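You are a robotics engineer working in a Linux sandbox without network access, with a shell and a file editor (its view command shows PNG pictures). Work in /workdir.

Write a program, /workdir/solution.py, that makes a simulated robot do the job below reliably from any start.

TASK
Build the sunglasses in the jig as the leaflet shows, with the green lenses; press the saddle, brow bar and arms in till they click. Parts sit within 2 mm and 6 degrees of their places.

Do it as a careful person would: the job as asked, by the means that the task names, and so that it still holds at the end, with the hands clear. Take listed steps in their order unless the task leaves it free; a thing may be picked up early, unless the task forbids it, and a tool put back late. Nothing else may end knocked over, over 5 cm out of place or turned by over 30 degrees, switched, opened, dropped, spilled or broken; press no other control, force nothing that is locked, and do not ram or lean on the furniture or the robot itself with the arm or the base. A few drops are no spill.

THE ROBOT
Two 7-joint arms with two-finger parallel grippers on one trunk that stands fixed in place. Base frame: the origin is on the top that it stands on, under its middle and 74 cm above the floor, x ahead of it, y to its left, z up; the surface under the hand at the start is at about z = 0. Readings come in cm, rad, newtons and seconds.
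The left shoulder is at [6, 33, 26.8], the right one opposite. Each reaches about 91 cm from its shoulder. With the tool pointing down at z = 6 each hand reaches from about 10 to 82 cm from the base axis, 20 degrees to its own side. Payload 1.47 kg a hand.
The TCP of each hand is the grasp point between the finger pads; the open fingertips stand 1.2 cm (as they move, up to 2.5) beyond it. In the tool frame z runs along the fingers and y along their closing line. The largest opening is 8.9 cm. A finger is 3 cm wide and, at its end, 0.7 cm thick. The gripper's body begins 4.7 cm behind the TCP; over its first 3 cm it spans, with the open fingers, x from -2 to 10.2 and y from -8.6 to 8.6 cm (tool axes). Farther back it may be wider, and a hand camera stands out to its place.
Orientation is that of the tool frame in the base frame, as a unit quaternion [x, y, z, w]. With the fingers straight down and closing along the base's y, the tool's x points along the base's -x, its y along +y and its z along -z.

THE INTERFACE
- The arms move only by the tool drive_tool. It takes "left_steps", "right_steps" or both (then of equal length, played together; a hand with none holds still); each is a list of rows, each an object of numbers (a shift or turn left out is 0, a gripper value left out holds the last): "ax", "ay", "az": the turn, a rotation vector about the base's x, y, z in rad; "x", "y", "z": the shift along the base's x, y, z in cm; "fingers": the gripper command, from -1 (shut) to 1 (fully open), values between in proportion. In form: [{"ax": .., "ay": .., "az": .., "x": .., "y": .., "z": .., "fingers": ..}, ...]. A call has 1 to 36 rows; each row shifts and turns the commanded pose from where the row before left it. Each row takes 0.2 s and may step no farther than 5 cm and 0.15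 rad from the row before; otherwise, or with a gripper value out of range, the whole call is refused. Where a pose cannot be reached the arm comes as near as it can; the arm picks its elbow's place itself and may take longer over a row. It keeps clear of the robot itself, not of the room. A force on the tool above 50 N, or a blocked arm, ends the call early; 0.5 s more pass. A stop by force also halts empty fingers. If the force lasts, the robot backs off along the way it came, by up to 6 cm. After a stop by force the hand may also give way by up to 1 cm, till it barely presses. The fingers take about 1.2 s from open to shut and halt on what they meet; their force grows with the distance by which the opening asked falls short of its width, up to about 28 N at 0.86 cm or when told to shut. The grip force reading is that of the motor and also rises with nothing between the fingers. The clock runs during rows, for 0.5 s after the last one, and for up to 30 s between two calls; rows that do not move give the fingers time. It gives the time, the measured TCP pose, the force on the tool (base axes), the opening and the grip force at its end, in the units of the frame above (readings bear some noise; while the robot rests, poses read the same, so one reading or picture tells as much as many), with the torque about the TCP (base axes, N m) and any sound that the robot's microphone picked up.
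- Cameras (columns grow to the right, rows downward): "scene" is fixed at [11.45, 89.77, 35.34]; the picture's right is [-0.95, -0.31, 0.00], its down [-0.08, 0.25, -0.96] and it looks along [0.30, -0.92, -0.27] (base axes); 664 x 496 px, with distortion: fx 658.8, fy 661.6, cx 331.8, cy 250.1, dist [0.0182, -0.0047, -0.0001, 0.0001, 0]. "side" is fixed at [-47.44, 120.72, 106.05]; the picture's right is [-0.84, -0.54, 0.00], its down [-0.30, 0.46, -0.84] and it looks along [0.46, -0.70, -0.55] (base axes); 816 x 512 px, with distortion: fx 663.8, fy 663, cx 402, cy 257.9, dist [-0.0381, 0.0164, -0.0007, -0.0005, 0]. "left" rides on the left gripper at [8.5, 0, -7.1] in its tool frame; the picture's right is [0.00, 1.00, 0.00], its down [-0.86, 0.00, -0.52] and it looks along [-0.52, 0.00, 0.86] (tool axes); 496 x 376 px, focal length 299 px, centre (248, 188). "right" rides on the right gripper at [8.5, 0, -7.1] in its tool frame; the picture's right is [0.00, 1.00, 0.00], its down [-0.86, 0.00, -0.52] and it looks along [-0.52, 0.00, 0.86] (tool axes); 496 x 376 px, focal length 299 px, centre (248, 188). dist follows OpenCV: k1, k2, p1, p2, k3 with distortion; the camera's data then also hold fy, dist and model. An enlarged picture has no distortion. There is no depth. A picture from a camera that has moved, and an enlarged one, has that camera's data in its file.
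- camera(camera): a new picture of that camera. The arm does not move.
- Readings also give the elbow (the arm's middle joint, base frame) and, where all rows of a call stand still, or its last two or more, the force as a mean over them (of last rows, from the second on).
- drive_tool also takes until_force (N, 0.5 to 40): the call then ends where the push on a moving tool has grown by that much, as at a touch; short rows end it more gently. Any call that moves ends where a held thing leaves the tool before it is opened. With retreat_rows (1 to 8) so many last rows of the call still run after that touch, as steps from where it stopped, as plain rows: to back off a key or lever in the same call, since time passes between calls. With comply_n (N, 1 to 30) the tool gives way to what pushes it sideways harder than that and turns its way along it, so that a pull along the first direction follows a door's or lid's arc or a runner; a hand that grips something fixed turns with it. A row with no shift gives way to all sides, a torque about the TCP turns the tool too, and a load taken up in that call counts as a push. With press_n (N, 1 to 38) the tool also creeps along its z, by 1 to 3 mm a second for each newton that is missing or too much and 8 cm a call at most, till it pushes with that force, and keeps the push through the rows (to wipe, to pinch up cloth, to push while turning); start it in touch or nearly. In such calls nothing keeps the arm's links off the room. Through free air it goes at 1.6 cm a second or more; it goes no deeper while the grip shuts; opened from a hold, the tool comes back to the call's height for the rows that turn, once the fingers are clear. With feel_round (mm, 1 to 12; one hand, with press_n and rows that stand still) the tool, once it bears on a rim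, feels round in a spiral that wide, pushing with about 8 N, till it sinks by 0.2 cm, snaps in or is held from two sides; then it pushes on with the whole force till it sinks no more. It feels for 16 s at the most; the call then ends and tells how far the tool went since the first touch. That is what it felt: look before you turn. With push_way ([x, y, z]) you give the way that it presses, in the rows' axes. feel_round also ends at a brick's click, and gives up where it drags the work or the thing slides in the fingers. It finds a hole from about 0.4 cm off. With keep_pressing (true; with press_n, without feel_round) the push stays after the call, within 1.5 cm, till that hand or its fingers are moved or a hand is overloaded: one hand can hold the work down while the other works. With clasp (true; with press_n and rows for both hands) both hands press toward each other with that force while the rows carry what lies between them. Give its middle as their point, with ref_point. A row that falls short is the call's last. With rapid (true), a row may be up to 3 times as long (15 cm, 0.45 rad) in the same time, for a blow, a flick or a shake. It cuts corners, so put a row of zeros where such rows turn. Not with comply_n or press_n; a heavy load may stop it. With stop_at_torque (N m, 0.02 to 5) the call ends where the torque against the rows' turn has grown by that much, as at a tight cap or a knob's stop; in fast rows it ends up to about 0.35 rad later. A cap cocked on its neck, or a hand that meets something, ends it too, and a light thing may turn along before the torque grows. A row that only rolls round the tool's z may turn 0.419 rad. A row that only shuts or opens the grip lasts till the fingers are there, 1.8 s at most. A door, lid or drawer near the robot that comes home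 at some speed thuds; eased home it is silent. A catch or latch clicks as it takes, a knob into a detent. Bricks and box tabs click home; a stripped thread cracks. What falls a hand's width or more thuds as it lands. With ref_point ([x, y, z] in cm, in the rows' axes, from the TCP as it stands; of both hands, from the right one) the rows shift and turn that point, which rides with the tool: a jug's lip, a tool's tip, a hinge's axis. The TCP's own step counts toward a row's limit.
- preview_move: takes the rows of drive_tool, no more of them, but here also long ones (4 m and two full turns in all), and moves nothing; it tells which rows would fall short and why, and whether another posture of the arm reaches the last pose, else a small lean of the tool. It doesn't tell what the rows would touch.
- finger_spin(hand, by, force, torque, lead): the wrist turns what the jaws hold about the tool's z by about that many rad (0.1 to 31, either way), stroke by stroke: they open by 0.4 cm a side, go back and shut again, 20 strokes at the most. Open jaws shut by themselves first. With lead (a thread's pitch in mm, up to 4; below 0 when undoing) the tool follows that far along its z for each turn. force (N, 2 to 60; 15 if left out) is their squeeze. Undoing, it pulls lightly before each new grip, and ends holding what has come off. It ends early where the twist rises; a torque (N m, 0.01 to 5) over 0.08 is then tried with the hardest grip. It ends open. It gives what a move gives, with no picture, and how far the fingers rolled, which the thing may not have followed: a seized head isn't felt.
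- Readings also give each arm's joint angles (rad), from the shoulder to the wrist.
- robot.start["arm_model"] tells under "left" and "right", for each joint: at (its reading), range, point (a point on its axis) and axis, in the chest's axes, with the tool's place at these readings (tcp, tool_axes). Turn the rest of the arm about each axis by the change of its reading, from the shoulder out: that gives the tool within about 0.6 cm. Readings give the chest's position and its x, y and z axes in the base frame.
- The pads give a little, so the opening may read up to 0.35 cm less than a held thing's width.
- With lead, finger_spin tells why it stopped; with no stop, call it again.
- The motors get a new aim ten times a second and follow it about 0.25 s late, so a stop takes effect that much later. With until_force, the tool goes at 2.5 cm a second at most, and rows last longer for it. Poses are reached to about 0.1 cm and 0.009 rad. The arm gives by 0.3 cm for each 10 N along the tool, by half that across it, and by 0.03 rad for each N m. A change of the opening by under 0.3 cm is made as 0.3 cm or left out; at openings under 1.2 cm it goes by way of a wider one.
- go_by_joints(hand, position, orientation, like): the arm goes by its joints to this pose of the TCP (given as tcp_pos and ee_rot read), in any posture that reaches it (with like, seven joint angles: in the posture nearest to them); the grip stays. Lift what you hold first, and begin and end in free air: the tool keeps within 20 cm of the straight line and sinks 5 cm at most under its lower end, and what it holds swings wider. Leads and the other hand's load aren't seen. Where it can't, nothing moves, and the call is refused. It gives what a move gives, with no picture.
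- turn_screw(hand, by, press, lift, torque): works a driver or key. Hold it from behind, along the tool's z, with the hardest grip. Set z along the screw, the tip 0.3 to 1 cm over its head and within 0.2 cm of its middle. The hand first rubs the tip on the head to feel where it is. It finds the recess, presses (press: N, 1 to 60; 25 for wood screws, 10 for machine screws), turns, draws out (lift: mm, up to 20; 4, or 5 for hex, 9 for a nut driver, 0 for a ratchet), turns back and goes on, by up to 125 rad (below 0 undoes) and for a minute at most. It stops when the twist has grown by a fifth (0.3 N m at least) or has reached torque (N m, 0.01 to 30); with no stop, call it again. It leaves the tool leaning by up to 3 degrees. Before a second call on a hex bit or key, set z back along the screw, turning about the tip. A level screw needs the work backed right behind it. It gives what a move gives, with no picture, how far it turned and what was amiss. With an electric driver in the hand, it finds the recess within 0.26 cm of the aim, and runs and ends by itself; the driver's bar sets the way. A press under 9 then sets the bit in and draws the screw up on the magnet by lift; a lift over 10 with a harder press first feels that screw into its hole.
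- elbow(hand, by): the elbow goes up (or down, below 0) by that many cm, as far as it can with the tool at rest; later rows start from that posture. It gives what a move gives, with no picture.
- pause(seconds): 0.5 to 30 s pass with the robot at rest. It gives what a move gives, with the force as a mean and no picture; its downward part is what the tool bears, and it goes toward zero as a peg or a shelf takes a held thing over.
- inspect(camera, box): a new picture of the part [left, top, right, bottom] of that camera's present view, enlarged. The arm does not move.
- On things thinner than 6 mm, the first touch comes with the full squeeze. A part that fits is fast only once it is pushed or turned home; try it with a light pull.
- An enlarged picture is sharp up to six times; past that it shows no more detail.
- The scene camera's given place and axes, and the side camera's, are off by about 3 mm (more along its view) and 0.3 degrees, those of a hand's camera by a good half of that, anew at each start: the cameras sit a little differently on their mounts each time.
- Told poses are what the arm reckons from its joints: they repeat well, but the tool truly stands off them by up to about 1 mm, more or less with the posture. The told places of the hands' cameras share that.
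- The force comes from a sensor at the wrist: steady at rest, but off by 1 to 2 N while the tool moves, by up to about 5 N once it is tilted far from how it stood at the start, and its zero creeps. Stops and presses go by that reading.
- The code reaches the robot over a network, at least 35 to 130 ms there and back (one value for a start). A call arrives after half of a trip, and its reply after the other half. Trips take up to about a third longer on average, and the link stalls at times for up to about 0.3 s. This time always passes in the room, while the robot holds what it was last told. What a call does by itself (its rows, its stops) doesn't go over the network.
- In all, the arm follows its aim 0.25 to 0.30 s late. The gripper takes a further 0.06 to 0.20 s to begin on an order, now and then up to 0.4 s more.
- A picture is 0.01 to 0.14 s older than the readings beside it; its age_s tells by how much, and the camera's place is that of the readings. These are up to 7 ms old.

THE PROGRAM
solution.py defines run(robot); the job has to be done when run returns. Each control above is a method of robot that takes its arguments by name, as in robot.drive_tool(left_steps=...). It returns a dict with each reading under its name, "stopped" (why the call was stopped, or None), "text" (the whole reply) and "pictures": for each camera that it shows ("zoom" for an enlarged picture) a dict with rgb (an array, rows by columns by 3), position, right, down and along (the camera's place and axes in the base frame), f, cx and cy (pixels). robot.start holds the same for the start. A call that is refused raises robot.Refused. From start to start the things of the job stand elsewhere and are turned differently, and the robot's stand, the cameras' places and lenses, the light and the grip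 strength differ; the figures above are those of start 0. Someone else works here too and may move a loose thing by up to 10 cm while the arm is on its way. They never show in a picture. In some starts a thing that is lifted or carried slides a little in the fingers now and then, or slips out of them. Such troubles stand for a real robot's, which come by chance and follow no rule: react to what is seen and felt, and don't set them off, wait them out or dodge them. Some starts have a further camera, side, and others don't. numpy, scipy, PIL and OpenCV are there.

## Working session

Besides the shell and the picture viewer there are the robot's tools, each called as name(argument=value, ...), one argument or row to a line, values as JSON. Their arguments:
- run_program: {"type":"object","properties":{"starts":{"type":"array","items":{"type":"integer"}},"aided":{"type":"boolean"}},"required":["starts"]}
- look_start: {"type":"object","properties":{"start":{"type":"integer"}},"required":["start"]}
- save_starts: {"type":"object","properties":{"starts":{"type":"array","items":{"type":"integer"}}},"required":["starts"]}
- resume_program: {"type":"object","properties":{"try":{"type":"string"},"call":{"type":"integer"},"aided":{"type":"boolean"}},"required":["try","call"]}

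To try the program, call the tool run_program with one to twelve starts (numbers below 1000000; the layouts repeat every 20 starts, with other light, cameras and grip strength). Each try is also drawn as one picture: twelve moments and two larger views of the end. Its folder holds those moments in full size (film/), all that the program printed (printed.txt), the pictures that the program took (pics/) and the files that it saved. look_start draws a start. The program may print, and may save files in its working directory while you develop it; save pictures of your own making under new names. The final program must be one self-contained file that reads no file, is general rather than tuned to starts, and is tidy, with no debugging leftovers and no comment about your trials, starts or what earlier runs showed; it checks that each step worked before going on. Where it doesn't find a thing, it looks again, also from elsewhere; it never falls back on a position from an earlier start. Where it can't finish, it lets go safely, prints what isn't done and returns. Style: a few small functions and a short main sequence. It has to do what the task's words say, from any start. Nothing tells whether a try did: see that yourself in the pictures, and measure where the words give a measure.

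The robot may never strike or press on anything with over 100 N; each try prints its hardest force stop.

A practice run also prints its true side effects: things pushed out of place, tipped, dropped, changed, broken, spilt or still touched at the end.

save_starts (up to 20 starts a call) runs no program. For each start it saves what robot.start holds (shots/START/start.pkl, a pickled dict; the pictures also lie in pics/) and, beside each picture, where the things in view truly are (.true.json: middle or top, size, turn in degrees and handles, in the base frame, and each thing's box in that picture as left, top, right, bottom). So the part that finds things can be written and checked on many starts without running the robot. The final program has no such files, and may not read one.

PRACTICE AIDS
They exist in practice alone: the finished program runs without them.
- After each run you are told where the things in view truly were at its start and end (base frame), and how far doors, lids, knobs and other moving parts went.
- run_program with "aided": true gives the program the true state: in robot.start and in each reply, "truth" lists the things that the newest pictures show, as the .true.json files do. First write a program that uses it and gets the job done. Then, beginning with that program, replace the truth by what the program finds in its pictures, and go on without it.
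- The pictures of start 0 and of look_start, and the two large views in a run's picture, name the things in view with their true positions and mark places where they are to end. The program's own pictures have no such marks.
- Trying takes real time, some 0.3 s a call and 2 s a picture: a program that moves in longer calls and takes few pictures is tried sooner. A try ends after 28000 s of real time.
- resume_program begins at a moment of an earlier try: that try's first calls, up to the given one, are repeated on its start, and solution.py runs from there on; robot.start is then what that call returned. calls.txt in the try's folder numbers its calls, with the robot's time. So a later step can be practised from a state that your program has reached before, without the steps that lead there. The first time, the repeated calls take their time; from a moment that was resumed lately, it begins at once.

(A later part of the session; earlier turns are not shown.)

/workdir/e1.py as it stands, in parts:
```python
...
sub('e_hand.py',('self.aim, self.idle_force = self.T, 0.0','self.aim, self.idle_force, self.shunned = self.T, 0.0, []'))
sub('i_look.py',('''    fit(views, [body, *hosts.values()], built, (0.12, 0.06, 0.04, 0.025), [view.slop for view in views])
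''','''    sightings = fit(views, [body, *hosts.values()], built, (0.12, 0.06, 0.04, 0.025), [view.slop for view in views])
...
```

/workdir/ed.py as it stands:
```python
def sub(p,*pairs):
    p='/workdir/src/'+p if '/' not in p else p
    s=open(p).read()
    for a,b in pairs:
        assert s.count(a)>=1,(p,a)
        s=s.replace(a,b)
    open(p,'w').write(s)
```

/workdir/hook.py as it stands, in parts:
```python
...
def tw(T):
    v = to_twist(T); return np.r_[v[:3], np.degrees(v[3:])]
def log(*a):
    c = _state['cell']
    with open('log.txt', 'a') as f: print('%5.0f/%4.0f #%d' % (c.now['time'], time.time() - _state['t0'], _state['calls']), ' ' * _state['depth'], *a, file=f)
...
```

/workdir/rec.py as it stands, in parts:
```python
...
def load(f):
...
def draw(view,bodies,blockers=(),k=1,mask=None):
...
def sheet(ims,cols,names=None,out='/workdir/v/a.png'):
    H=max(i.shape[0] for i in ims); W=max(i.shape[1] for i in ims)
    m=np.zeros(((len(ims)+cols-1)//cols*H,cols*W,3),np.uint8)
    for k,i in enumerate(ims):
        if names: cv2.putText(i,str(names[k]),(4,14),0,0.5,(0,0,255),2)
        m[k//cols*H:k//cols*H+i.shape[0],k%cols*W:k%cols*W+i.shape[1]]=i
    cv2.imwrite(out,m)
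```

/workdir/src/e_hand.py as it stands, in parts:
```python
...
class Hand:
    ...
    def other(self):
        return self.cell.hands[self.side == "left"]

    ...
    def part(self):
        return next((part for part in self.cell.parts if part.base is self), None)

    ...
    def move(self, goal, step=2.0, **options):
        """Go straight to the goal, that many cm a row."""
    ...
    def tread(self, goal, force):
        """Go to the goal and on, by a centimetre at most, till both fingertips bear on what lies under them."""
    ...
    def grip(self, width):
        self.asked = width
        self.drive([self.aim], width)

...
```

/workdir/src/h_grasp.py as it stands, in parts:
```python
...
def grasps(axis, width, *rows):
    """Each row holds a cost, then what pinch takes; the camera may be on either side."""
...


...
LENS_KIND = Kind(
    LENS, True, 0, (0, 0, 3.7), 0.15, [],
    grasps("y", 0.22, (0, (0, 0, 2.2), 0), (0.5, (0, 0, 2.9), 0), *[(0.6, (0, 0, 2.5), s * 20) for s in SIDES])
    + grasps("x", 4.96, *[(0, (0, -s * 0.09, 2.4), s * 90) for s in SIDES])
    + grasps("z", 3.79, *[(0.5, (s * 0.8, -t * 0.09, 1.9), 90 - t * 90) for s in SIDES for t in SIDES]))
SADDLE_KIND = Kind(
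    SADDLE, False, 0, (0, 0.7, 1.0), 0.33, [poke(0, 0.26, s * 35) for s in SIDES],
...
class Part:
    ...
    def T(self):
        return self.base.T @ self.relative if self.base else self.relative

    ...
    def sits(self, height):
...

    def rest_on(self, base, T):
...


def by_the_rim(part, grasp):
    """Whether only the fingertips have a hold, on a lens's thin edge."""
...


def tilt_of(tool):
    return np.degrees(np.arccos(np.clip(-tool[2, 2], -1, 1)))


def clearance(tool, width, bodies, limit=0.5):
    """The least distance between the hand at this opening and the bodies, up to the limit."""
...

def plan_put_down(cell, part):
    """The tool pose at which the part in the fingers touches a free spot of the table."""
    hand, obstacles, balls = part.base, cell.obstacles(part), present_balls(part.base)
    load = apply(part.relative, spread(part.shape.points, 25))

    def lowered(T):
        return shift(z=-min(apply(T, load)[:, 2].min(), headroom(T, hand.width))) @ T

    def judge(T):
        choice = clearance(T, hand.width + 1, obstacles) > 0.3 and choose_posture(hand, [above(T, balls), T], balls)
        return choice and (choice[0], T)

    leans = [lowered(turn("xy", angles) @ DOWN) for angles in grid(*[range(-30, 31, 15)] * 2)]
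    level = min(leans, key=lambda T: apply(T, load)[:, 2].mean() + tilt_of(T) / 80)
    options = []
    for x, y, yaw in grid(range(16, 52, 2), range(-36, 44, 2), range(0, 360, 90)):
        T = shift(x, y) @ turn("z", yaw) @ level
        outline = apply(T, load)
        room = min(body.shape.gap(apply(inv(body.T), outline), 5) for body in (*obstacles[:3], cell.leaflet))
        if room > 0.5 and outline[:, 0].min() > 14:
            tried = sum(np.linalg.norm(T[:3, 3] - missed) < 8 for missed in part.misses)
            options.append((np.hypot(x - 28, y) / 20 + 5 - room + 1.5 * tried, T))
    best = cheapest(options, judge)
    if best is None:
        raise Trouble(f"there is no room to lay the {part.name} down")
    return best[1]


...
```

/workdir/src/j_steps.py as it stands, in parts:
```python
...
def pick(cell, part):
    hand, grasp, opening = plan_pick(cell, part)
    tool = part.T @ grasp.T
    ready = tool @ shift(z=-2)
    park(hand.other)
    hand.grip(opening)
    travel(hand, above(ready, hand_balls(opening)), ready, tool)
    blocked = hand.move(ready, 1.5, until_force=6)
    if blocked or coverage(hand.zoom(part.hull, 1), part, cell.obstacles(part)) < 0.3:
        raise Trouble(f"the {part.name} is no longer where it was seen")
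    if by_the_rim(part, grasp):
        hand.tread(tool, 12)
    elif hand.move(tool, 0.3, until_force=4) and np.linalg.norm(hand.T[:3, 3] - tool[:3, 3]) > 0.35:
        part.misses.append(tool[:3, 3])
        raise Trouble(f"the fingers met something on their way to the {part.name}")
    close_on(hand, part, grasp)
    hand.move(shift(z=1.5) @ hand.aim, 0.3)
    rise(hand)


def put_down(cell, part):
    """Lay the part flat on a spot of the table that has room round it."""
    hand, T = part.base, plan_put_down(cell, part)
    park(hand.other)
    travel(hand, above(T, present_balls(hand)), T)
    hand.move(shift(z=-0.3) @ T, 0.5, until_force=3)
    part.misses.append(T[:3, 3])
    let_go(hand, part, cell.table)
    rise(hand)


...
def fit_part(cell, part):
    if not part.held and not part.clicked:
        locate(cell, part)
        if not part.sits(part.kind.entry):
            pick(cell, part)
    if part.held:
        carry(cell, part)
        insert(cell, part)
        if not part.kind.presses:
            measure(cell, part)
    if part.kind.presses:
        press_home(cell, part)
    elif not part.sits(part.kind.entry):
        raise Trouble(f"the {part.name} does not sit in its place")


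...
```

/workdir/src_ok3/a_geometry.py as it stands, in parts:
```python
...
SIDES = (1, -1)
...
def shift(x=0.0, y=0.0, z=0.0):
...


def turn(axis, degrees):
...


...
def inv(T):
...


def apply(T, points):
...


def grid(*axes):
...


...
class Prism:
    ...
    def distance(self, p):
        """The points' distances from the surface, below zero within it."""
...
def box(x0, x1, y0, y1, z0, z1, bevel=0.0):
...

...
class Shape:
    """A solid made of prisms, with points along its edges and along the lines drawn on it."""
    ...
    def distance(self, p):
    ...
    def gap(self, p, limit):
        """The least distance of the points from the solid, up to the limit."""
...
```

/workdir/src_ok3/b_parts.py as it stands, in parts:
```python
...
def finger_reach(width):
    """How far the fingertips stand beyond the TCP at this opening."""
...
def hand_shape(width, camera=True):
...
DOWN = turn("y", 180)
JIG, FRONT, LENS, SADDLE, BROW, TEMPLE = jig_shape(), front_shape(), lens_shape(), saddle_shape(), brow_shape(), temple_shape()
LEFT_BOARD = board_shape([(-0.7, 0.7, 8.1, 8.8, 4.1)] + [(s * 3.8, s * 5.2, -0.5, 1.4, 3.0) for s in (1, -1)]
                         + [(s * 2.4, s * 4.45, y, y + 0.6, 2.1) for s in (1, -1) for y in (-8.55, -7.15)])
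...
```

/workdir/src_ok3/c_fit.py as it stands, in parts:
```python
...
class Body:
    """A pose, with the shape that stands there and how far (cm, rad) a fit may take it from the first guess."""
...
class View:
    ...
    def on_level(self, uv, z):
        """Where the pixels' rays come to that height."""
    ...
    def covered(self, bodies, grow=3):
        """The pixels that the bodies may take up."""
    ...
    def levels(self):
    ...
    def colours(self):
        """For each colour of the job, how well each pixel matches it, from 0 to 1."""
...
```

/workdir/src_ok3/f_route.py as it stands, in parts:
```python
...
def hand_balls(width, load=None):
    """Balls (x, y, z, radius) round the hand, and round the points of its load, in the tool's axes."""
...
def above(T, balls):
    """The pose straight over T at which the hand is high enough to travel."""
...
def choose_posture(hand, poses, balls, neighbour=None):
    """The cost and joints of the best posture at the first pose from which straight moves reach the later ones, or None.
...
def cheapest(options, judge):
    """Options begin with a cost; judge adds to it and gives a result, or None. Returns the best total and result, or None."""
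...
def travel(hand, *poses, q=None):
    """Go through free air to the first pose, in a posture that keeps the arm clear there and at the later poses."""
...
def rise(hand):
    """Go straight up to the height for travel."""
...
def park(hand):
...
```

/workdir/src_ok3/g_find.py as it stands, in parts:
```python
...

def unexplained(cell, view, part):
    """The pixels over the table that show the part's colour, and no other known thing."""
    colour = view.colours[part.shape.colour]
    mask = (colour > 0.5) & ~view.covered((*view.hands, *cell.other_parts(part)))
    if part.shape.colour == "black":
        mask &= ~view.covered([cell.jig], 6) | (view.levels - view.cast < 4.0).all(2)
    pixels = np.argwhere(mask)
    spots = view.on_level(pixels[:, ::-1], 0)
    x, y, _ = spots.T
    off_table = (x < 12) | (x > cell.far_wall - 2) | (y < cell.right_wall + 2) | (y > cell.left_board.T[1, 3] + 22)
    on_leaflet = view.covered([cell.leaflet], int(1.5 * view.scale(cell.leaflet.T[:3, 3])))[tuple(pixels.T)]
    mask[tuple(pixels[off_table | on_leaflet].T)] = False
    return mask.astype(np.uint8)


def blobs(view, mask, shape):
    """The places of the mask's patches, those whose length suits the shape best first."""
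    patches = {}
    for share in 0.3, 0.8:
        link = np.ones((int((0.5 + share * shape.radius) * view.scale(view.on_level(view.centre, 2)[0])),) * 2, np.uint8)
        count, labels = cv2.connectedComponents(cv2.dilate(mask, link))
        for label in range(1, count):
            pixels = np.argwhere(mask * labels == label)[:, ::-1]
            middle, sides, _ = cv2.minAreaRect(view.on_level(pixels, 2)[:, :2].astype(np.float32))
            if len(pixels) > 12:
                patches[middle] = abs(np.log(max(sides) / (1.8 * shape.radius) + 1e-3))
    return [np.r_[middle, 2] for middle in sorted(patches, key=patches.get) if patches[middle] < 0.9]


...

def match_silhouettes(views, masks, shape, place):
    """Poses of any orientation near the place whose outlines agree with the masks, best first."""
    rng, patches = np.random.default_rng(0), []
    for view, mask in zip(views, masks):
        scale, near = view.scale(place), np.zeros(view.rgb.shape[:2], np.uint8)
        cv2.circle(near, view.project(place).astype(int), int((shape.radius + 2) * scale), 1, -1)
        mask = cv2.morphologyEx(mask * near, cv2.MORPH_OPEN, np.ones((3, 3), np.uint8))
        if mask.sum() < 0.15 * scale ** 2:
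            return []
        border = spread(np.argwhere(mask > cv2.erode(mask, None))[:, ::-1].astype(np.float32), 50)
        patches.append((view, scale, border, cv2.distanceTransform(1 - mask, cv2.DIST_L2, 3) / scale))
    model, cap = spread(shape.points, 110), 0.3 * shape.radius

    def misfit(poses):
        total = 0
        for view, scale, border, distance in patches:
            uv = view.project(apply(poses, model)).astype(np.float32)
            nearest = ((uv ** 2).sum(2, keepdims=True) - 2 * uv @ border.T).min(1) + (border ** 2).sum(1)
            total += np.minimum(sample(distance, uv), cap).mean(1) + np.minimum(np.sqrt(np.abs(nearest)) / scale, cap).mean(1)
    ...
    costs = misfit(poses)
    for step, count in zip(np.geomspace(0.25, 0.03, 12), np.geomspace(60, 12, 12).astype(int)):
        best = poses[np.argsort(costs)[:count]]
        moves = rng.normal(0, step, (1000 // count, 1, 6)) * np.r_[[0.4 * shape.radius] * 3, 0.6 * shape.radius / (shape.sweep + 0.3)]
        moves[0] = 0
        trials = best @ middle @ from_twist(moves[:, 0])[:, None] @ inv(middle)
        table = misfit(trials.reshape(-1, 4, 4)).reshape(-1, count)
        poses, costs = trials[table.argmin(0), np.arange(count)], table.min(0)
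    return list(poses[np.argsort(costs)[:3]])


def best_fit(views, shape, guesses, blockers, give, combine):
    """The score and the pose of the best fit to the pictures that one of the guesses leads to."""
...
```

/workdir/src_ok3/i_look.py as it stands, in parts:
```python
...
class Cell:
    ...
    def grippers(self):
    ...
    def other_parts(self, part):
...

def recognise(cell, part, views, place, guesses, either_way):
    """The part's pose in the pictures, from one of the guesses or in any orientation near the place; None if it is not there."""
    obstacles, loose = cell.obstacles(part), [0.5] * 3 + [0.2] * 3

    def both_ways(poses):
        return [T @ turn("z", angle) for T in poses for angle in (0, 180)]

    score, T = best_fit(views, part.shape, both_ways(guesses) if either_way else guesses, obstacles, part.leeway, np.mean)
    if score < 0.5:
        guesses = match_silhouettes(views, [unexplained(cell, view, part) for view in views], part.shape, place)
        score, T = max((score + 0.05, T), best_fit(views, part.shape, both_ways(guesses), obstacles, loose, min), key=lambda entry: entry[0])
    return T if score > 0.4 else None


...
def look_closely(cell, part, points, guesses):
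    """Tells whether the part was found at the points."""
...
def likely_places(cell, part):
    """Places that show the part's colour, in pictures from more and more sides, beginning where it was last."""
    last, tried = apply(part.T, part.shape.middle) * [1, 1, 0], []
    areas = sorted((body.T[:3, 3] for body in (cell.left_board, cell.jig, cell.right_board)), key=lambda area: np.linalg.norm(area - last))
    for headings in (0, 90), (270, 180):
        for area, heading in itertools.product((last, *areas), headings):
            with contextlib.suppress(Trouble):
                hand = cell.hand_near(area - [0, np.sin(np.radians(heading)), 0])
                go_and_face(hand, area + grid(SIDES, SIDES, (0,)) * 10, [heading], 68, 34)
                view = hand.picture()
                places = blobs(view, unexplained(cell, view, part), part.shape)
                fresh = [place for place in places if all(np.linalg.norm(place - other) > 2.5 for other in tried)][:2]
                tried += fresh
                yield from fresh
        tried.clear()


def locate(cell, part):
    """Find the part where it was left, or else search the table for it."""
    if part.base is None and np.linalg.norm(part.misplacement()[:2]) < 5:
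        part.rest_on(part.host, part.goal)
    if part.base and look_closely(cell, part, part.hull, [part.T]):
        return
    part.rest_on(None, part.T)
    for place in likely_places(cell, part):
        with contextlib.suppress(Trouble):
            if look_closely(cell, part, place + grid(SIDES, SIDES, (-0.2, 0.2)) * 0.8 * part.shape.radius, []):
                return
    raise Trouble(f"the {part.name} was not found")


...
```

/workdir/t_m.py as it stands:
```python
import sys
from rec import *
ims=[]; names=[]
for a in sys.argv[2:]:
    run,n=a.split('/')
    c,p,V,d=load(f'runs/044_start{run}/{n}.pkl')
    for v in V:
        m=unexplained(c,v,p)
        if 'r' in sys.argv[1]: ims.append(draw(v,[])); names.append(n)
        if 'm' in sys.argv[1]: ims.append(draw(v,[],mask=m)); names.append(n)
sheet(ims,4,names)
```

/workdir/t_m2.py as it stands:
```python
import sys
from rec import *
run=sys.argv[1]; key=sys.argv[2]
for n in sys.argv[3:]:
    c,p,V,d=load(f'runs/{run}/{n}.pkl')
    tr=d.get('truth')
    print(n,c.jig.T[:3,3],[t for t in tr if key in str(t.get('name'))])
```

```bash
cd /workdir && python - <<'EOF'
from ed import sub
sub('h_grasp.py',
("""    + grasps("x", 4.96, *[(0, (0, -s * 0.09, 2.4), s * 90) for s in SIDES])
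    + grasps("z", 3.79, *[(0.5, (s * 0.8, -t * 0.09, 1.9), 90 - t * 90) for s in SIDES for t in SIDES]))
""","""    + grasps("x", 4.96, *[row for s in SIDES for row in (
        (0, (0, -s * 0.5, 2.4), s * 90), (0.2, (0, -s * 0.5, 3.7), s * 90), (0.2, (0, -s * 0.5, 1.6), s * 90),
        (1.5, (0, -s * 0.14, 2.7), s * 60, s * 1.35), (1.5, (0, -s * 0.14, 2.7), s * 120, -s * 1.35))]))
"""),
("""def tilt_of(tool):""","""def lies_flat(part):
    \"\"\"Whether it is a lens that has fallen on its face, on the mat, the jig or a board.\"\"\"
    return part.shape is LENS and abs(part.T[2, 1]) > 0.995 and part.T[2, 3] < 1.9


def tilt_of(tool):"""),
("""def plan_put_down(cell, part):""","""def plan_push(cell, part):
    \"\"\"The hand and the two tool poses between which a fingertip slides a flat lens over the edge of its plate, or None.\"\"\"
    obstacles, balls = cell.obstacles(part), hand_balls(0)

    def plate_gap(points):
        return np.min([body.shape.prisms[0].distance(apply(inv(body.T), points)) for body in obstacles[:3]], axis=0)

    def judge(hand, start, way):
        for share in np.linspace(0, 1, 2 + int(np.linalg.norm(way))):
            moved = shift(*share * way) @ shift(z=0.25)
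            swept = min(body.shape.gap(apply(inv(body.T) @ moved, part.hull), 1) for body in obstacles)
            if clearance(moved @ start, 0, obstacles) < 0.1 or (share > 0 and swept < 0.05):
                return None
        choice = choose_posture(hand, [above(start, balls), start, shift(*way) @ start], balls)
        return choice and (choice[0], (hand, start, shift(*way) @ start))

    options, steps = [], np.arange(0, 40, 0.2)
    for heading in range(0, 360, 15):
        axes = shift(*apply(part.T, LENS.middle)) @ turn("z", heading)
        gaps = plate_gap(apply(axes, grid(steps, (0,), (-0.7,))))
        edge, behind = np.argmax(gaps > 0), apply(inv(axes), part.hull)[:, 0].min() - 0.5
        for hand, flip in itertools.product(cell.hands, (90, -90)):
            start = axes @ shift(behind - 0.65, 0, finger_reach(0) - 0.11) @ turn("z", flip) @ DOWN
            options.append((steps[edge] / 4 + 4 - gaps[edge + 20], hand, start, axes[:3, 0] * (steps[edge] - 1.3 - behind)))
    best = cheapest(options, judge)
    return best and best[1]


def plan_put_down(cell, part):"""))
sub('j_steps.py',
("""    if by_the_rim(part, grasp):
        hand.tread(tool, 12)""","""    if lies_flat(part):
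        hand.tread(tool, 11)"""),
("""def put_down(cell, part):""","""def push_over_edge(cell, part):
    \"\"\"Slide a lens that lies flat on the jig or a board till it leans over the edge, where it can be gripped.\"\"\"
    if plan := plan_push(cell, part):
        hand, start, end = plan
        park(hand.other)
        hand.grip(0)
        travel(hand, above(start, hand_balls(0)), start, end)
        hand.move(shift(z=0.4) @ start, 1, until_force=6)
        hand.move(shift(z=-0.3) @ start, 0.1, until_force=2)
        hand.move(end @ inv(start) @ hand.aim, 0.5, until_force=8)
        part.rest_on(None, end @ inv(start) @ part.T)
        rise(hand)
        locate(cell, part)


def put_down(cell, part):"""),
("""        if not part.sits(part.kind.entry):
            pick(cell, part)""","""        if lies_flat(part) and part.T[2, 3] > 1:
            push_over_edge(cell, part)
        if not part.sits(part.kind.entry):
            pick(cell, part)"""))
EOF
cat > t_lg.py <<'EOF'
from off import *
for i,g in enumerate(LENS_KIND.grasps[::2]):
    if g.width<1: continue
    P=apply(g.T,hand_shape(5.0).points); s=-np.sign(g.T[1,2]); k=(s*P[:,1]).argmin(); near=P[s*P[:,1]<s*P[k,1]+.05]
    print(i,g.cost,'low %.2f'%(s*P[k,1]),'z',near[:,2].min().round(2),near[:,2].max().round(2))
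EOF
python t_lg.py; cat off.py | head -40; cat gen_drops.py | head -60
```

```text
4 0 low -0.49 z 1.15 3.65
5 0.2 low -0.49 z 2.45 4.95
6 0.2 low -0.49 z 0.35 2.85
7 1.5 low -0.12 z 2.62 2.88
8 1.5 low -0.12 z 2.52 2.78
9 0 low -0.49 z 1.15 3.65
10 0.2 low -0.49 z 2.45 4.95
11 0.2 low -0.49 z 0.35 2.85
12 1.5 low -0.12 z 2.62 2.88
13 1.5 low -0.12 z 2.52 2.78
"""offline planner harness: kinematic robot, true poses"""
import glob,pickle,time,sys,types
for f in sorted(glob.glob('/workdir/src/[a-z]_*.py')): exec(compile(open(f).read(),f,'exec'))
from tr import truth
np.set_printoptions(precision=2,suppress=True,linewidth=200)
def tw(T):
    v=to_twist(T); return np.r_[v[:3],np.degrees(v[3:])]
def pose(t): return shift(*t['centre'][:2])@turn('z',t['yaw'])
class Refused(Exception): pass
class Fake:
    Refused=Refused
    def __init__(s,n):
        s.start=pickle.load(open(f'/workdir/shots/{n%20}/start.pkl','rb')); s.start.pop('pictures'); s.start['text']=''; s.now=dict(s.start); s.jumps=0
    def put(s,side,T,q):
        s.now=dict(s.now); s.now[side+'_tcp_pos']=T[:3,3]; s.now[side+'_ee_rot']=Rotation.from_matrix(T[:3,:3]).as_quat(); s.now[side+'_joint angles']=q
    def go_by_joints(s,hand,position,orientation,like):
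        T=shift(*position); T[:3,:3]=Rotation.from_quat(orientation).as_matrix(); s.put(hand,T,np.array(like)); s.jumps+=1; return s.now
    def drive_tool(s,**a):
        side='left' if 'left_steps' in a else 'right'; h=s.cell.hands[side=='right']; T=h.T; q=h.joints
        for r in a[side+'_steps']:
            p=T[:3,3]+[r['x'],r['y'],r['z']]; T=from_twist([0,0,0,r['ax'],r['ay'],r['az']])@T; T[:3,3]=p
            q,ok=h.chain.solve(T,q); q=q[0]
            if not ok[0]: print('   !! unreachable row',side)
            if 'fingers' in r: s.now=dict(s.now); s.now[side+'_width']=max((r['fingers']+1)*WIDE_OPEN/2,getattr(s,'hold',{}).get(side,0))
        s.put(side,T,q); return s.now
def world(n):
    r=Fake(n); c=Cell(r); r.cell=c; r.hold={}; T={t['name']:t for t in truth(n)}
    c.jig.T=pose(T['frame jig']); c.left_board.T=pose(T['left sunglasses parts board']); c.right_board.T=pose(T['right sunglasses parts board'])
    c.leaflet=Body(LEAFLET,pose(T['sunglasses leaflet'])@turn('z',90)@shift(-9.65)); c.right_wall=c.jig.T[1,3]-59.5; c.far_wall=c.jig.T[0,3]+38
    c.brow.rest_on(c.left_board,c.left_board.T@shift(0,.5,2.6))
    for t,x in zip(c.temples,(8.2,2)): t.rest_on(c.right_board,c.right_board.T@shift(x,-6.48,3.6)@turn('z',90))
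    c.spares=[Part('spare',LENS_KIND,None,None) for _ in 'ab']
    for p,y in zip(c.lenses+c.spares,(-8.85,2.75,-3.05,8.55)): p.rest_on(c.right_board,c.right_board.T@shift(-8.17,y,1.5))
    for p in c.front,c.saddle:
        t=T[p.name]; P=pickle.load(open('/workdir/v/poses.pkl','rb')).get((n%20,p.name))
        if P is None: P=shift(*t['centre'])@turn('z',t['yaw'])@turn('x',t['tilt'])@shift(*-p.shape.middle)
        p.rest_on(c.table,P)
    return c
"""quasi-static drops: plausible fallen poses"""
from off import *
def stage(n,k):
    c=world(n)
    for p in c.parts[:k]: p.rest_on(p.host,p.goal); p.done=True
    return c,c.parts[k]
def mass(shape):
    P=np.random.default_rng(0).uniform(shape.low,shape.high,(20000,3)); P=P[shape.distance(P)<0]; m=P.mean(0); Q=P-m
    return m,np.eye(3)*(Q**2).sum(1).mean()-Q.T@Q/len(Q)
def drop(c,p,T,mu=0.5):
    m,I=mass(p.shape); Ii=np.linalg.inv(I); pts=np.r_[spread(p.shape.points,260),p.shape.hull]
    prisms=[(inv(b.T),b.T,pr) for b in c.obstacles(p) for pr in b.shape.prisms if b.shape.gap(apply(inv(b.T),T[None,:3,3]),40)<22]
    def contacts(P):
        out=[(i,-P[i,2],np.array([0,0,1.])) for i in np.flatnonzero(P[:,2]<0)]; last=None
        for Ti,Tb,pr in prisms:
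            if Tb is not last: L=apply(Ti,P); last=Tb; lo,hi=L.min(0),L.max(0)
            if (lo>pr.high).any() or (hi<pr.low).any(): continue
            near=np.flatnonzero(((L>pr.low)&(L<pr.high)).all(1))
            if not len(near): continue
            d=pr.distance(L[near]); near=near[d<0]; d=d[d<0]
            if not len(near): continue
            g=unit(np.stack([pr.distance(L[near]+1e-3*e)-d for e in np.eye(3)],1))@Tb[:3,:3].T
            out+=list(zip(near,-d,g))
        return out
    hist=[]
    for step in range(1500):
        P0=apply(T,pts); T=shift(z=-0.04)@T
        for it in range(2):
            P=apply(T,pts); C=sorted(contacts(P),key=lambda e:-e[1])
            if not C: break
            if len(C)>8: C=[C[i] for i in np.r_[0,1,np.random.choice(len(C),6,replace=False)]]
            for i,d,nn in C:
                for fr in 0,1:
                    q=apply(T,pts[i]); com=apply(T,m); r=q-com; W=T[:3,:3]@Ii@T[:3,:3].T
                    if not fr: v=nn; e=d-(q-P[i])@nn
                    else: t=P0[i]-q; t-=nn*(t@nn); e=np.linalg.norm(t); v=unit(t)
                    if e<=1e-6: break
                    a=np.cross(r,v); lam=e/(1+a@W@a)
                    if fr: lam=min(lam,mu*ln)
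                    ln=lam
                    T=shift(*com)@from_twist(np.r_[lam*v,lam*W@a])@shift(*-com)@T
        hist.append(apply(T,p.shape.hull))
        if step>40 and np.abs(hist[-1]-hist[-40]).max()<0.04: break
    return T
if __name__=='__main__':
    seed=int(sys.argv[1]); rng=np.random.default_rng(seed); out=[]
    for i in range(int(sys.argv[2])):
        n=int(rng.integers(20)); k=i%7; c,p=stage(n,k)
        s=rng.random()**.7; xy=(1-s)*apply(p.T,p.shape.middle)[:2]+s*apply(p.goal,p.shape.middle)[:2]+rng.normal(0,3,2)
        T=from_twist(np.r_[0,0,0,Rotation.random(random_state=rng).as_rotvec()])
        if k in (0,4,5,6): T=turn('z',rng.uniform(0,360))@turn('y',rng.normal(0,15))@turn('x',rng.uniform(0,360))
        T=shift(*xy,0)@T@shift(*-p.shape.middle); T=shift(z=6.6-apply(T,p.shape.points)[:,2].min())@T
        out.append((n,k,drop(c,p,T))); pickle.dump(out,open('v/drops%d.pkl'%seed,'wb'))
```

```bash
cd /workdir && python - <<'EOF'
from ed import sub
s=open('src/g_find.py').read()
a=s.index('def unexplained('); b=s.index('def blobs(')
s=s[:a]+'''def explained(cell, view, part):
    """The pixels where a known thing may hide the part, or be taken for it."""
    others = [other for other in cell.other_parts(part) if part.shape is not LENS or other.shape is LENS]
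    mask = view.covered((*view.hands, *others))
    if part.shape.colour == "black":
        mask |= view.covered([cell.jig], 6) & ~view.covered([Body(JIG_TOP, cell.jig.T)], 0) | view.covered([Body(JIG_POSTS, cell.jig.T)])
    return mask


def unexplained(cell, view, part):
    """The pixels over the table that show the part's colour, and no other known thing. On the grey jig, black is what stands out."""
    mask = (view.colours[part.shape.colour] > 0.5) & ~explained(cell, view, part)
    if part.shape.colour == "black":
        scale, level = view.scale(cell.jig.T[:3, 3]), view.levels[..., 1]
        darker = cv2.morphologyEx(level, cv2.MORPH_BLACKHAT, disc(0.9 * scale)) > 0.25
        mask &= ~view.covered([cell.jig]) | (cv2.morphologyEx(darker.astype(np.uint8), cv2.MORPH_OPEN, disc(0.11 * scale)) > 0)
    pixels = np.argwhere(mask)
    x, y, _ = view.on_level(pixels[:, ::-1], 0).T
    off_table = (x < 12) | (x > cell.far_wall - 2) | (y < cell.right_wall + 2) | (y > cell.left_board.T[1, 3] + 22)
    on_leaflet = view.covered([cell.leaflet], int(1.5 * view.scale(cell.leaflet.T[:3, 3])))[tuple(pixels.T)]
    mask[tuple(pixels[off_table | on_leaflet].T)] = False
    return mask.astype(np.uint8)


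'''+s[b:]
s=s.replace('''def explained(''','''def disc(radius):
    return cv2.getStructuringElement(cv2.MORPH_ELLIPSE, (int(2 * radius) | 1,) * 2)


def explained(''',1)
open('src/g_find.py','w').write(s)
sub('g_find.py',
('''def match_silhouettes(views, masks, shape, place):
    """Poses of any orientation near the place whose outlines agree with the masks, best first."""
    rng, patches = np.random.default_rng(0), []
    for view, mask in zip(views, masks):
''','''def match_silhouettes(cell, views, part, place):
    """Poses of any orientation near the place whose outlines agree with the patches of the part's colour, best first."""
    shape, rng, patches = part.shape, np.random.default_rng(0), []
    for view in views:
'''),
("mask = cv2.morphologyEx(mask * near,","mask = cv2.morphologyEx(unexplained(cell, view, part) * near,"),
("cv2.distanceTransform(1 - mask, cv2.DIST_L2, 3) / scale))","cv2.distanceTransform(1 - (mask | explained(cell, view, part)), cv2.DIST_L2, 3) / scale))"))
sub('b_parts.py',
("LEFT_BOARD = ","JIG_TOP, JIG_POSTS = Shape([box(-9.9, 9.9, -8.4, 8.4, 1.29, 1.3)], 3), Shape(JIG.prisms[1:], 1)\nLEFT_BOARD = "))
sub('i_look.py',
('''def recognise(cell''','''def is_borne(cell, part, T):
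    """Whether the part could be there: above the table, and touching it, a thing or a hand."""
    points = apply(T, part.shape.points)
    gaps = [body.shape.gap(apply(inv(body.T), points), 1) for body in (*cell.obstacles(part), *cell.grippers(), cell.leaflet)]
    return points[:, 2].min() > -0.4 and min(points[:, 2].min(), *gaps) < 0.5


def recognise(cell'''),
('''        guesses = match_silhouettes(views, [unexplained(cell, view, part) for view in views], part.shape, place)
        score, T = max((score + 0.05, T), best_fit(views, part.shape, both_ways(guesses), obstacles, loose, min), key=lambda entry: entry[0])
    return T if score > 0.4 else None
''','''        free_score, free_T = best_fit(views, part.shape, both_ways(match_silhouettes(cell, views, part, place)), obstacles, loose, min)
        if free_score > max(score + 0.05, 0.47) and is_borne(cell, part, free_T):
            return free_T
    return T if score > 0.35 else None
'''),
('''    if part.base and look_closely(cell, part, part.hull, [part.T]):
        return
''','''    with contextlib.suppress(Trouble):
        if part.base and look_closely(cell, part, part.hull, [part.T]):
            return
'''))
EOF
python t_m.py m 180/b166 180/b167 180/r169 189/b078 189/b079 189/r080 189/b081 189/b082 180/b036 180/b037
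cat > t_all.py <<'EOF'
"""re-run recorded search recognitions"""
import sys,re,glob,time
from rec import *
from multiprocessing import Pool
def one(a):
    f,old=a
    c,p,V,d=load(f); t=time.time(); sc=[]
    import off
    bf=off.best_fit
    def w(*x): r=bf(*x); sc.append(round(float(r[0]),2)); return r
    off.best_fit=w
    T=recognise(c,p,V,d['place'],[],d['either']); off.best_fit=bf
    m=None if T is None else apply(T,p.shape.middle)
    return f,p.name,old,sc,m,time.time()-t
jobs=[]
for run in sorted(sum((glob.glob('runs/'+g) for g in sys.argv[1:]),[])):
    for l in open(run+'/log.txt'):
        m=re.search(r'seen d(\d+)_(\w+) \[([-\d., ]+)\](.*)',l)
        if m and ',' in m[3] and not (m[2]=='lens' and '194' in run):
            n=re.search(r'array\(\[([^\]]*)\]',m[4]); jobs.append((f'{run}/r{m[1]}.pkl',(float(m[3].split(',')[1]),n and np.array(eval(n[1])))))
with Pool(2) as P:
    same=0
    for f,n,old,sc,m,t in P.imap(one,jobs):
        if (m is None)==(old[1] is None) and (m is None or np.abs(m-old[1]).max()<.2): same+=1
        else: print(f[5:],n,'old',old[0],old[1],'new',sc[-1],m,'%.0fs'%t,flush=True)
    print(same,'same of',len(jobs))
EOF
```

```text
Traceback (most recent call last):
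  File "/workdir/t_m.py", line 6, in <module>
    c,p,V,d=load(f'runs/044_start{run}/{n}.pkl')
            ~~~~^^^^^^^^^^^^^^^^^^^^^^^^^^^^^^^^
  File "/workdir/rec.py", line 6, in load
    d=pickle.load(open(f,'rb')); r=Fake(0); c=Cell(r); r.cell=c; r.hold={}
                  ~~~~^^^^^^^^
FileNotFoundError: [Errno 2] No such file or directory: 'runs/044_start189/b081.pkl'
```

View /workdir/v/a.png

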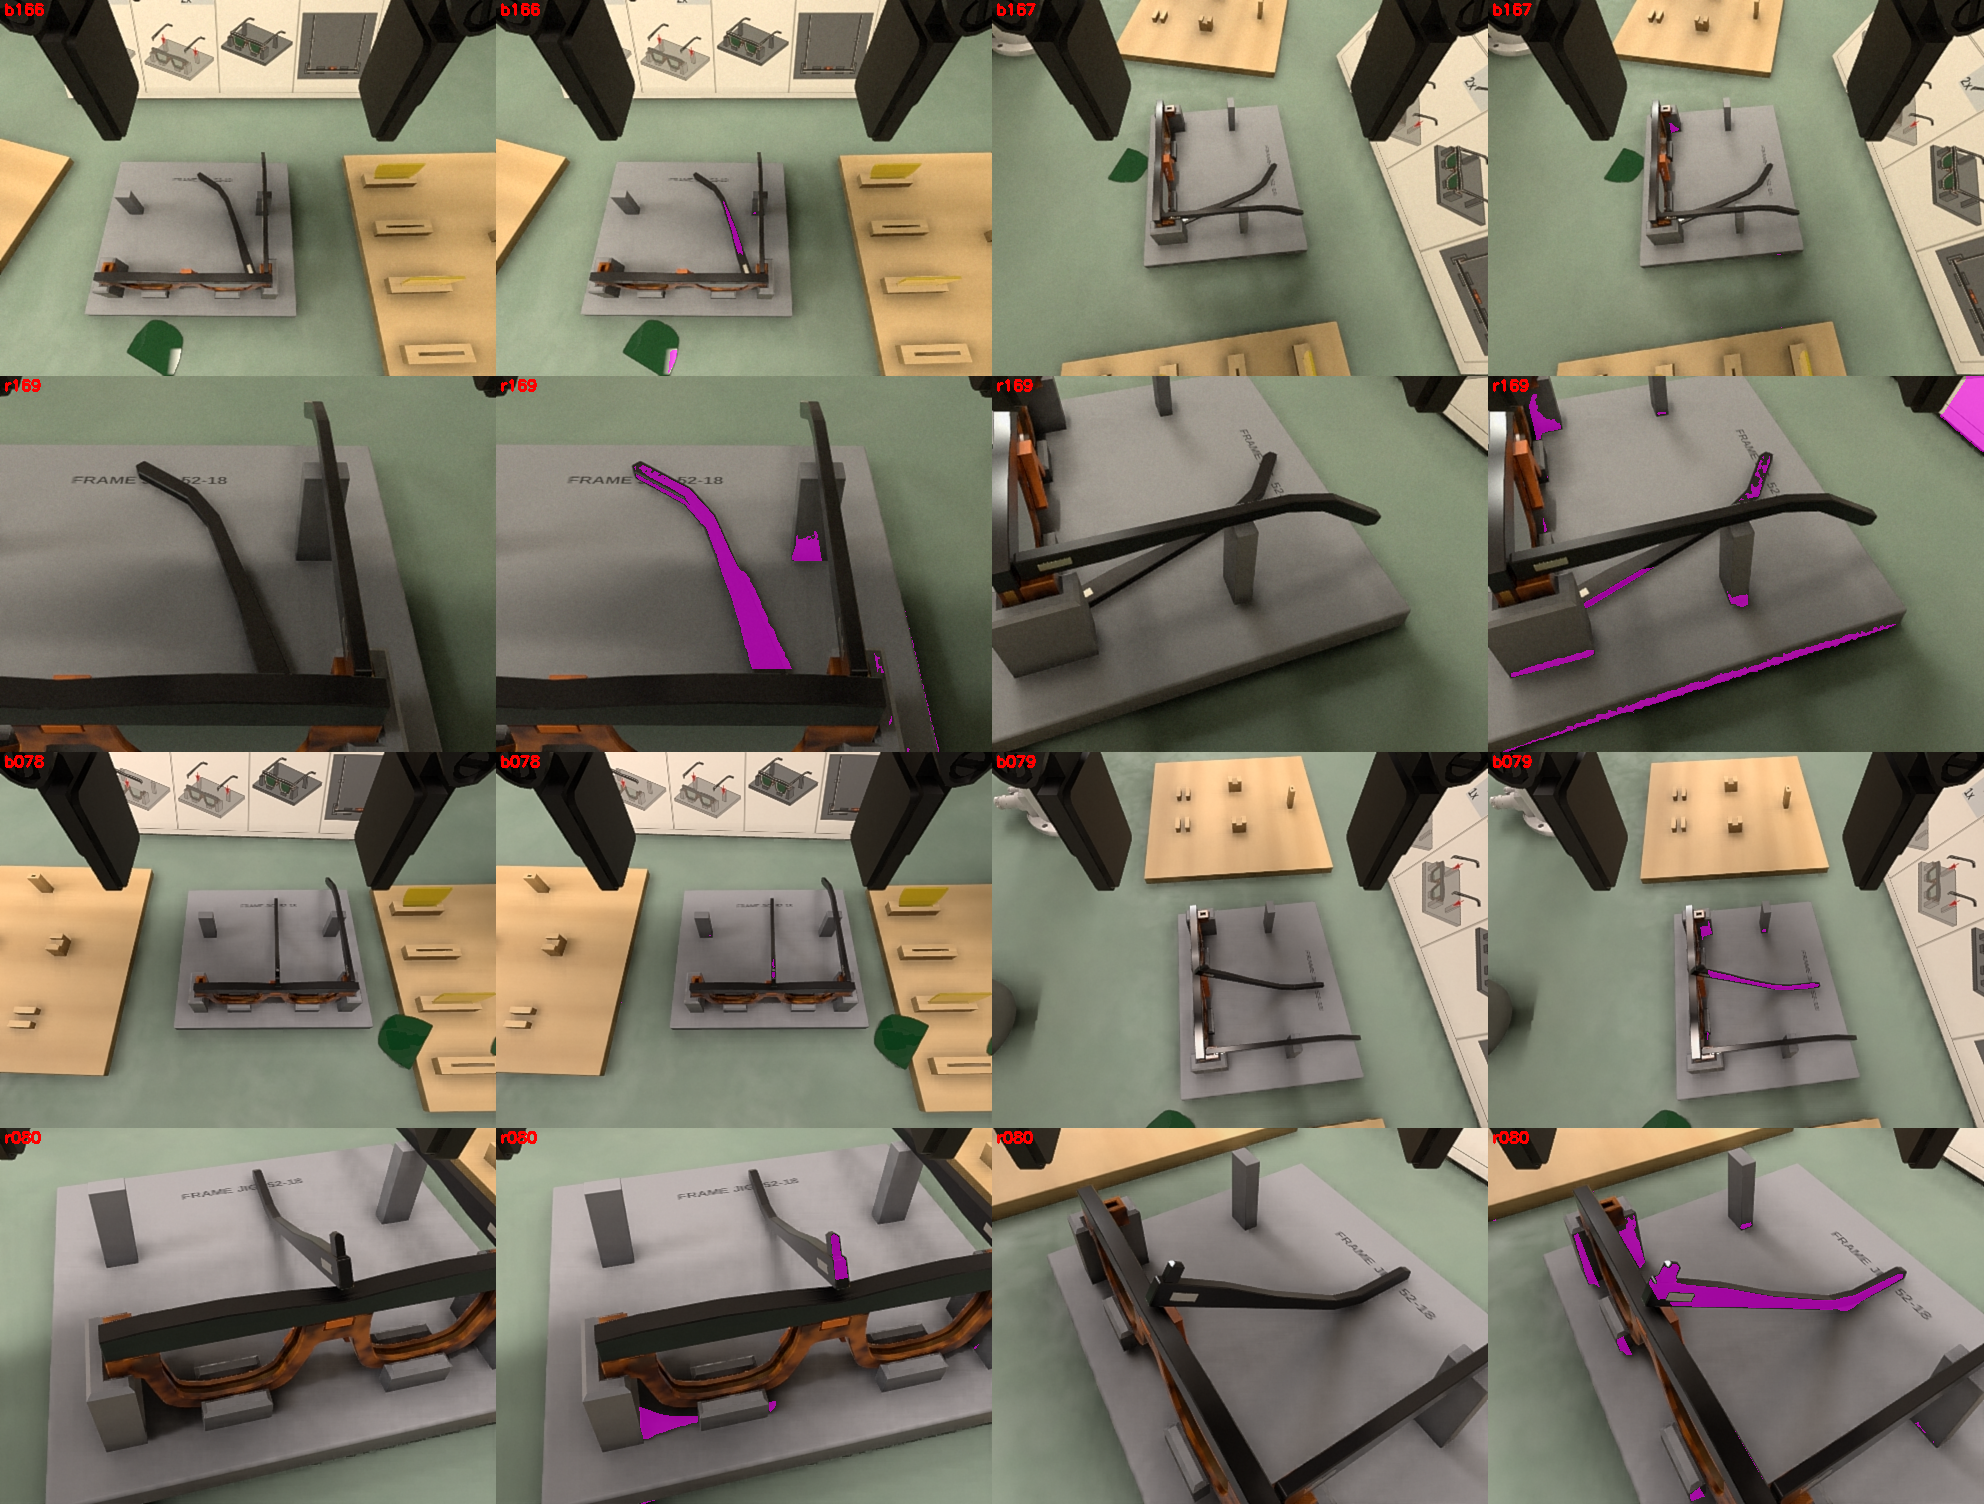

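```bash
cd /workdir && export OMP_NUM_THREADS=1 OPENBLAS_NUM_THREADS=1 && time python t_all.py "044_*" "043_*"
```

```text
044_start180/r130.pkl nose saddle old 0.0 [35.22 -3.2  15.36] new 0.0 None 0s
044_start180/r132.pkl nose saddle old 0.0 [35.16 -3.31 15.22] new 0.0 None 0s
044_start180/r133.pkl nose saddle old 0.0 [35.31 -3.23 15.26] new 0.0 None 0s
044_start180/r169.pkl temple arm old 0.43 [39.96 -1.39 -3.63] new 0.77 [36.29 -1.23  1.64] 1s
044_start187/r030.pkl green lens old 0.4 [28.99 -5.32  0.97] new 0.39 None 1s
044_start189/r054.pkl brow bar old 0.39 None new 0.69 [32.06 14.53  1.69] 2s
044_start189/r059.pkl brow bar old 0.58 [31.94 14.23  2.23] new 0.66 [32.03 14.53  1.68] 2s
044_start189/r061.pkl brow bar old 0.76 [33.47  1.57 20.69] new 0.32 None 1s
044_start189/r081.pkl temple arm old 0.29 None new 0.7 [31.38  0.01  4.38] 1s
044_start189/r091.pkl temple arm old 0.41 [ 69.93 -25.57   0.33] new 0.41 None 1s
79 same of 89
real	0m59.071s
user	1m42.908s
sys	0m8.978s
```

```bash
cd /workdir && python t_m.py m 180/b166 180/b167 189/b078 189/b079 189/r061 187/r030 180/b036 180/b037 189/r080; python -c "
import cv2; a=cv2.imread('v/a.png'); cv2.imwrite('v/a.png',cv2.resize(a,None,fx=.75,fy=.75,interpolation=cv2.INTER_AREA))"
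```

```text
(no output)
```

View /workdir/v/a.png

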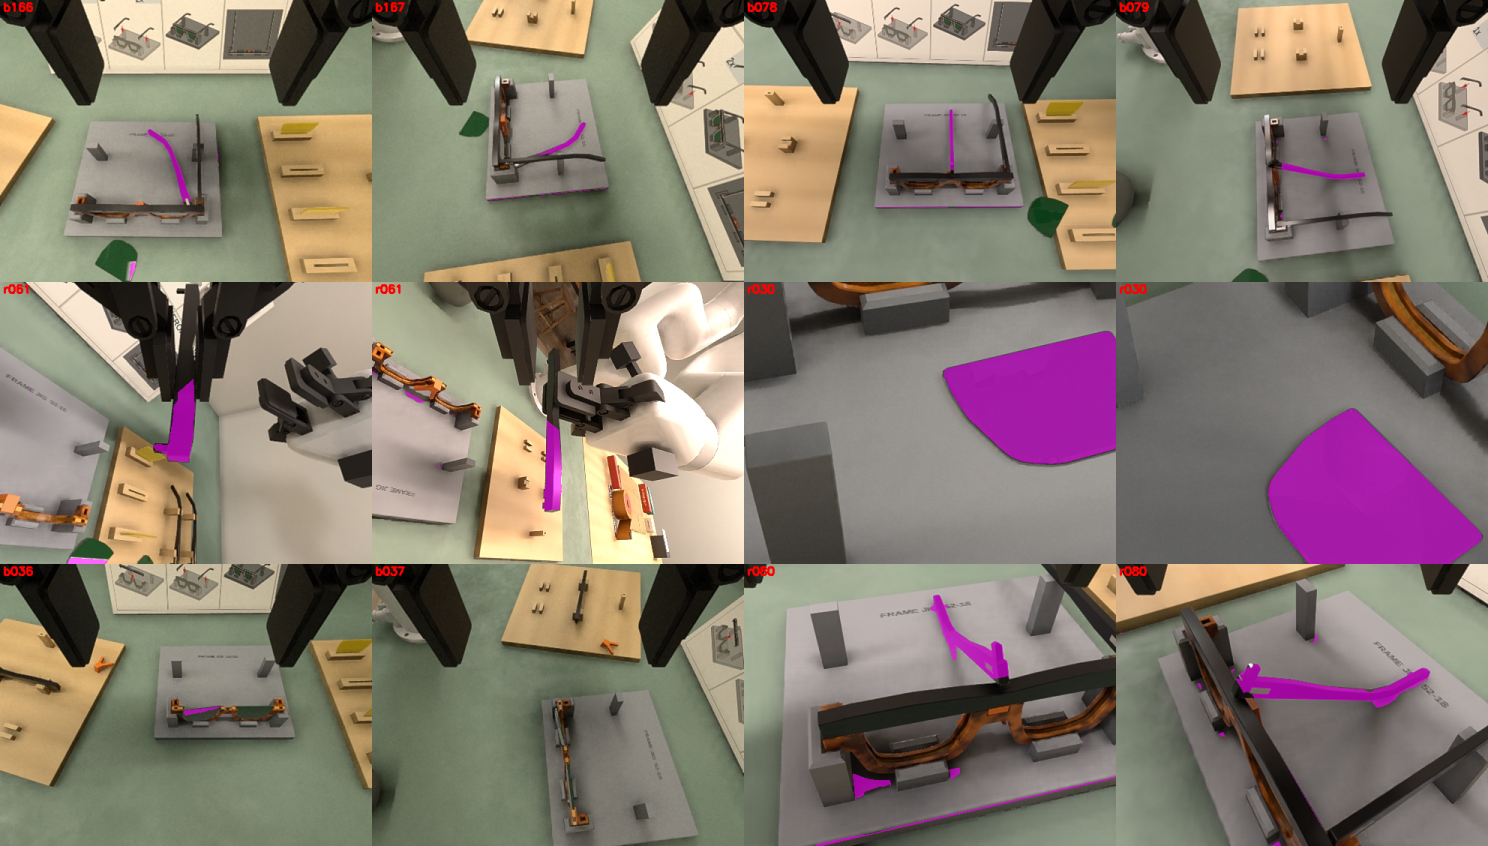

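```bash
cd /workdir && python - <<'EOF'
from ed import sub
sub('b_parts.py',("box(-9.9, 9.9, -8.4, 8.4, 1.29, 1.3)","box(-9.7, 9.7, -8.2, 8.2, 1.3, 1.4)"))
sub('g_find.py',("""    return list(poses[np.argsort(costs)[:3]])
""","""    distinct = []
    for T in poses[np.argsort(costs)]:
        if all(np.abs(apply(T, model) - apply(other, model)).max() > 0.1 * shape.radius for other in distinct):
            distinct.append(T)
    return distinct[:4]
"""))
EOF
export OMP_NUM_THREADS=1 OPENBLAS_NUM_THREADS=1 && time python t_all.py "044_*" "043_*" | grep -v "r13[023]"
```

```text
044_start180/r081.pkl green lens old 0.0 None new 0.73 [29.7   4.97  3.69] 1s
044_start180/r099.pkl green lens old 0.0 None new 0.66 [29.18  5.06  4.24] 1s
044_start180/r169.pkl temple arm old 0.43 [39.96 -1.39 -3.63] new 0.77 [36.29 -1.23  1.64] 1s
044_start187/r030.pkl green lens old 0.4 [28.99 -5.32  0.97] new 0.43 None 1s
044_start189/r054.pkl brow bar old 0.39 None new 0.69 [32.06 14.53  1.69] 2s
044_start189/r059.pkl brow bar old 0.58 [31.94 14.23  2.23] new 0.59 [32.06 14.51  1.64] 2s
044_start189/r061.pkl brow bar old 0.76 [33.47  1.57 20.69] new 0.32 None 2s
044_start189/r081.pkl temple arm old 0.29 None new 0.7 [31.38  0.01  4.38] 2s
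044_start189/r091.pkl temple arm old 0.41 [ 69.93 -25.57   0.33] new 0.68 [ 64.18 -17.77   8.22] 1s
77 same of 89
real	0m53.681s
user	1m33.638s
sys	0m8.326s
```

```bash
cd /workdir && python - <<'EOF'
from ed import sub
sub('i_look.py',("for body in (*cell.obstacles(part), *cell.grippers(), cell.leaflet)]","for body in (*cell.obstacles(part), *cell.grippers())]"))
EOF
grep -B6 -A3 "d061" runs/044_start189/log.txt | cut -c1-190; python t_m2.py 044_start180 green r081 | cut -c1-200; cat > t_r.py <<'EOF'
from rec import *
c,p,V,d=load('runs/044_start189/r061.pkl')
G=match_silhouettes(c,V,p,d['place']); ims=[]
for T in G[:3]+d['guesses'][:1]:
    print(apply(T,p.shape.middle),tw(inv(d['guesses'][0])@T))
    ims+=[draw(v,[Body(p.shape,T)]) for v in V]
sheet(ims,4)
a=cv2.imread('v/a.png'); cv2.imwrite('v/a.png',cv2.resize(a,None,fx=.75,fy=.75,interpolation=cv2.INTER_AREA))
EOF
python t_r.py
```

```text
  784/ 712 #430    width 1.2
  787/ 716 #432  carry brow bar
  787/ 716 #432   hand_over brow bar
  787/ 716 #432    plan_hand_over brow bar
  787/ 716 #432      ('grasp 8 w0.70', array([31.14,  3.41, 21.95]), array([-0.  , -0.88, -0.47]), array([-0.  ,  0.88, -0.47]))
  787/ 717 #432    REFUSED go_by_joints it found no way there; nothing moved [32.03 12.17 10.88] [ 0.66 -0.26  0.02  2.69  0.01  0.71 -0.9 ] -> [31.14  3.41 21.95] [ 0.41 -0.49  0.06  2.81  
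  799/ 733 #438    seen d061_bar [0.45, 0.76] (array([33.47,  1.57, 20.69]), 'low 19.76', array([ -0.28,   0.63,   0.29,   0.64, -51.22, 172.3 ]))
  799/ 733 #438  !!!!! TROUBLE the brow bar has shifted in the fingers
  799/ 733 #438  survey 
  814/ 749 #443   jig [ 30.8    0.67 -89.68] L [ 30.94  28.66 -91.91] R [ 27.52 -25.26 -89.29] leaf [50. 15. -2.] -59.0 69.0
r081 [35.55  1.53  0.  ] [{'name': 'green lens', 'centre': [29.2, 5.0, 4.3], 'size': [5.0, 0.2, 3.8], 'yaw': 98.0, 'tilt': 1, 'foot_top_z': [2.4, 6.2]}, {'name': 'green lens', 'centre': [29.6, -1.9, 4
[33.76 -0.35 21.31] [  -0.53    0.81    2.73 -171.36   -7.98   15.31]
[33.67  0.28 20.96] [  -0.53    0.92    1.52  -14.73   21.21 -173.82]
[33.71 -0.35 21.49] [  -0.46    0.66    2.81    5.13 -166.99  -12.42]
[33.21  2.02 21.01] [0. 0. 0. 0. 0. 0.]
```

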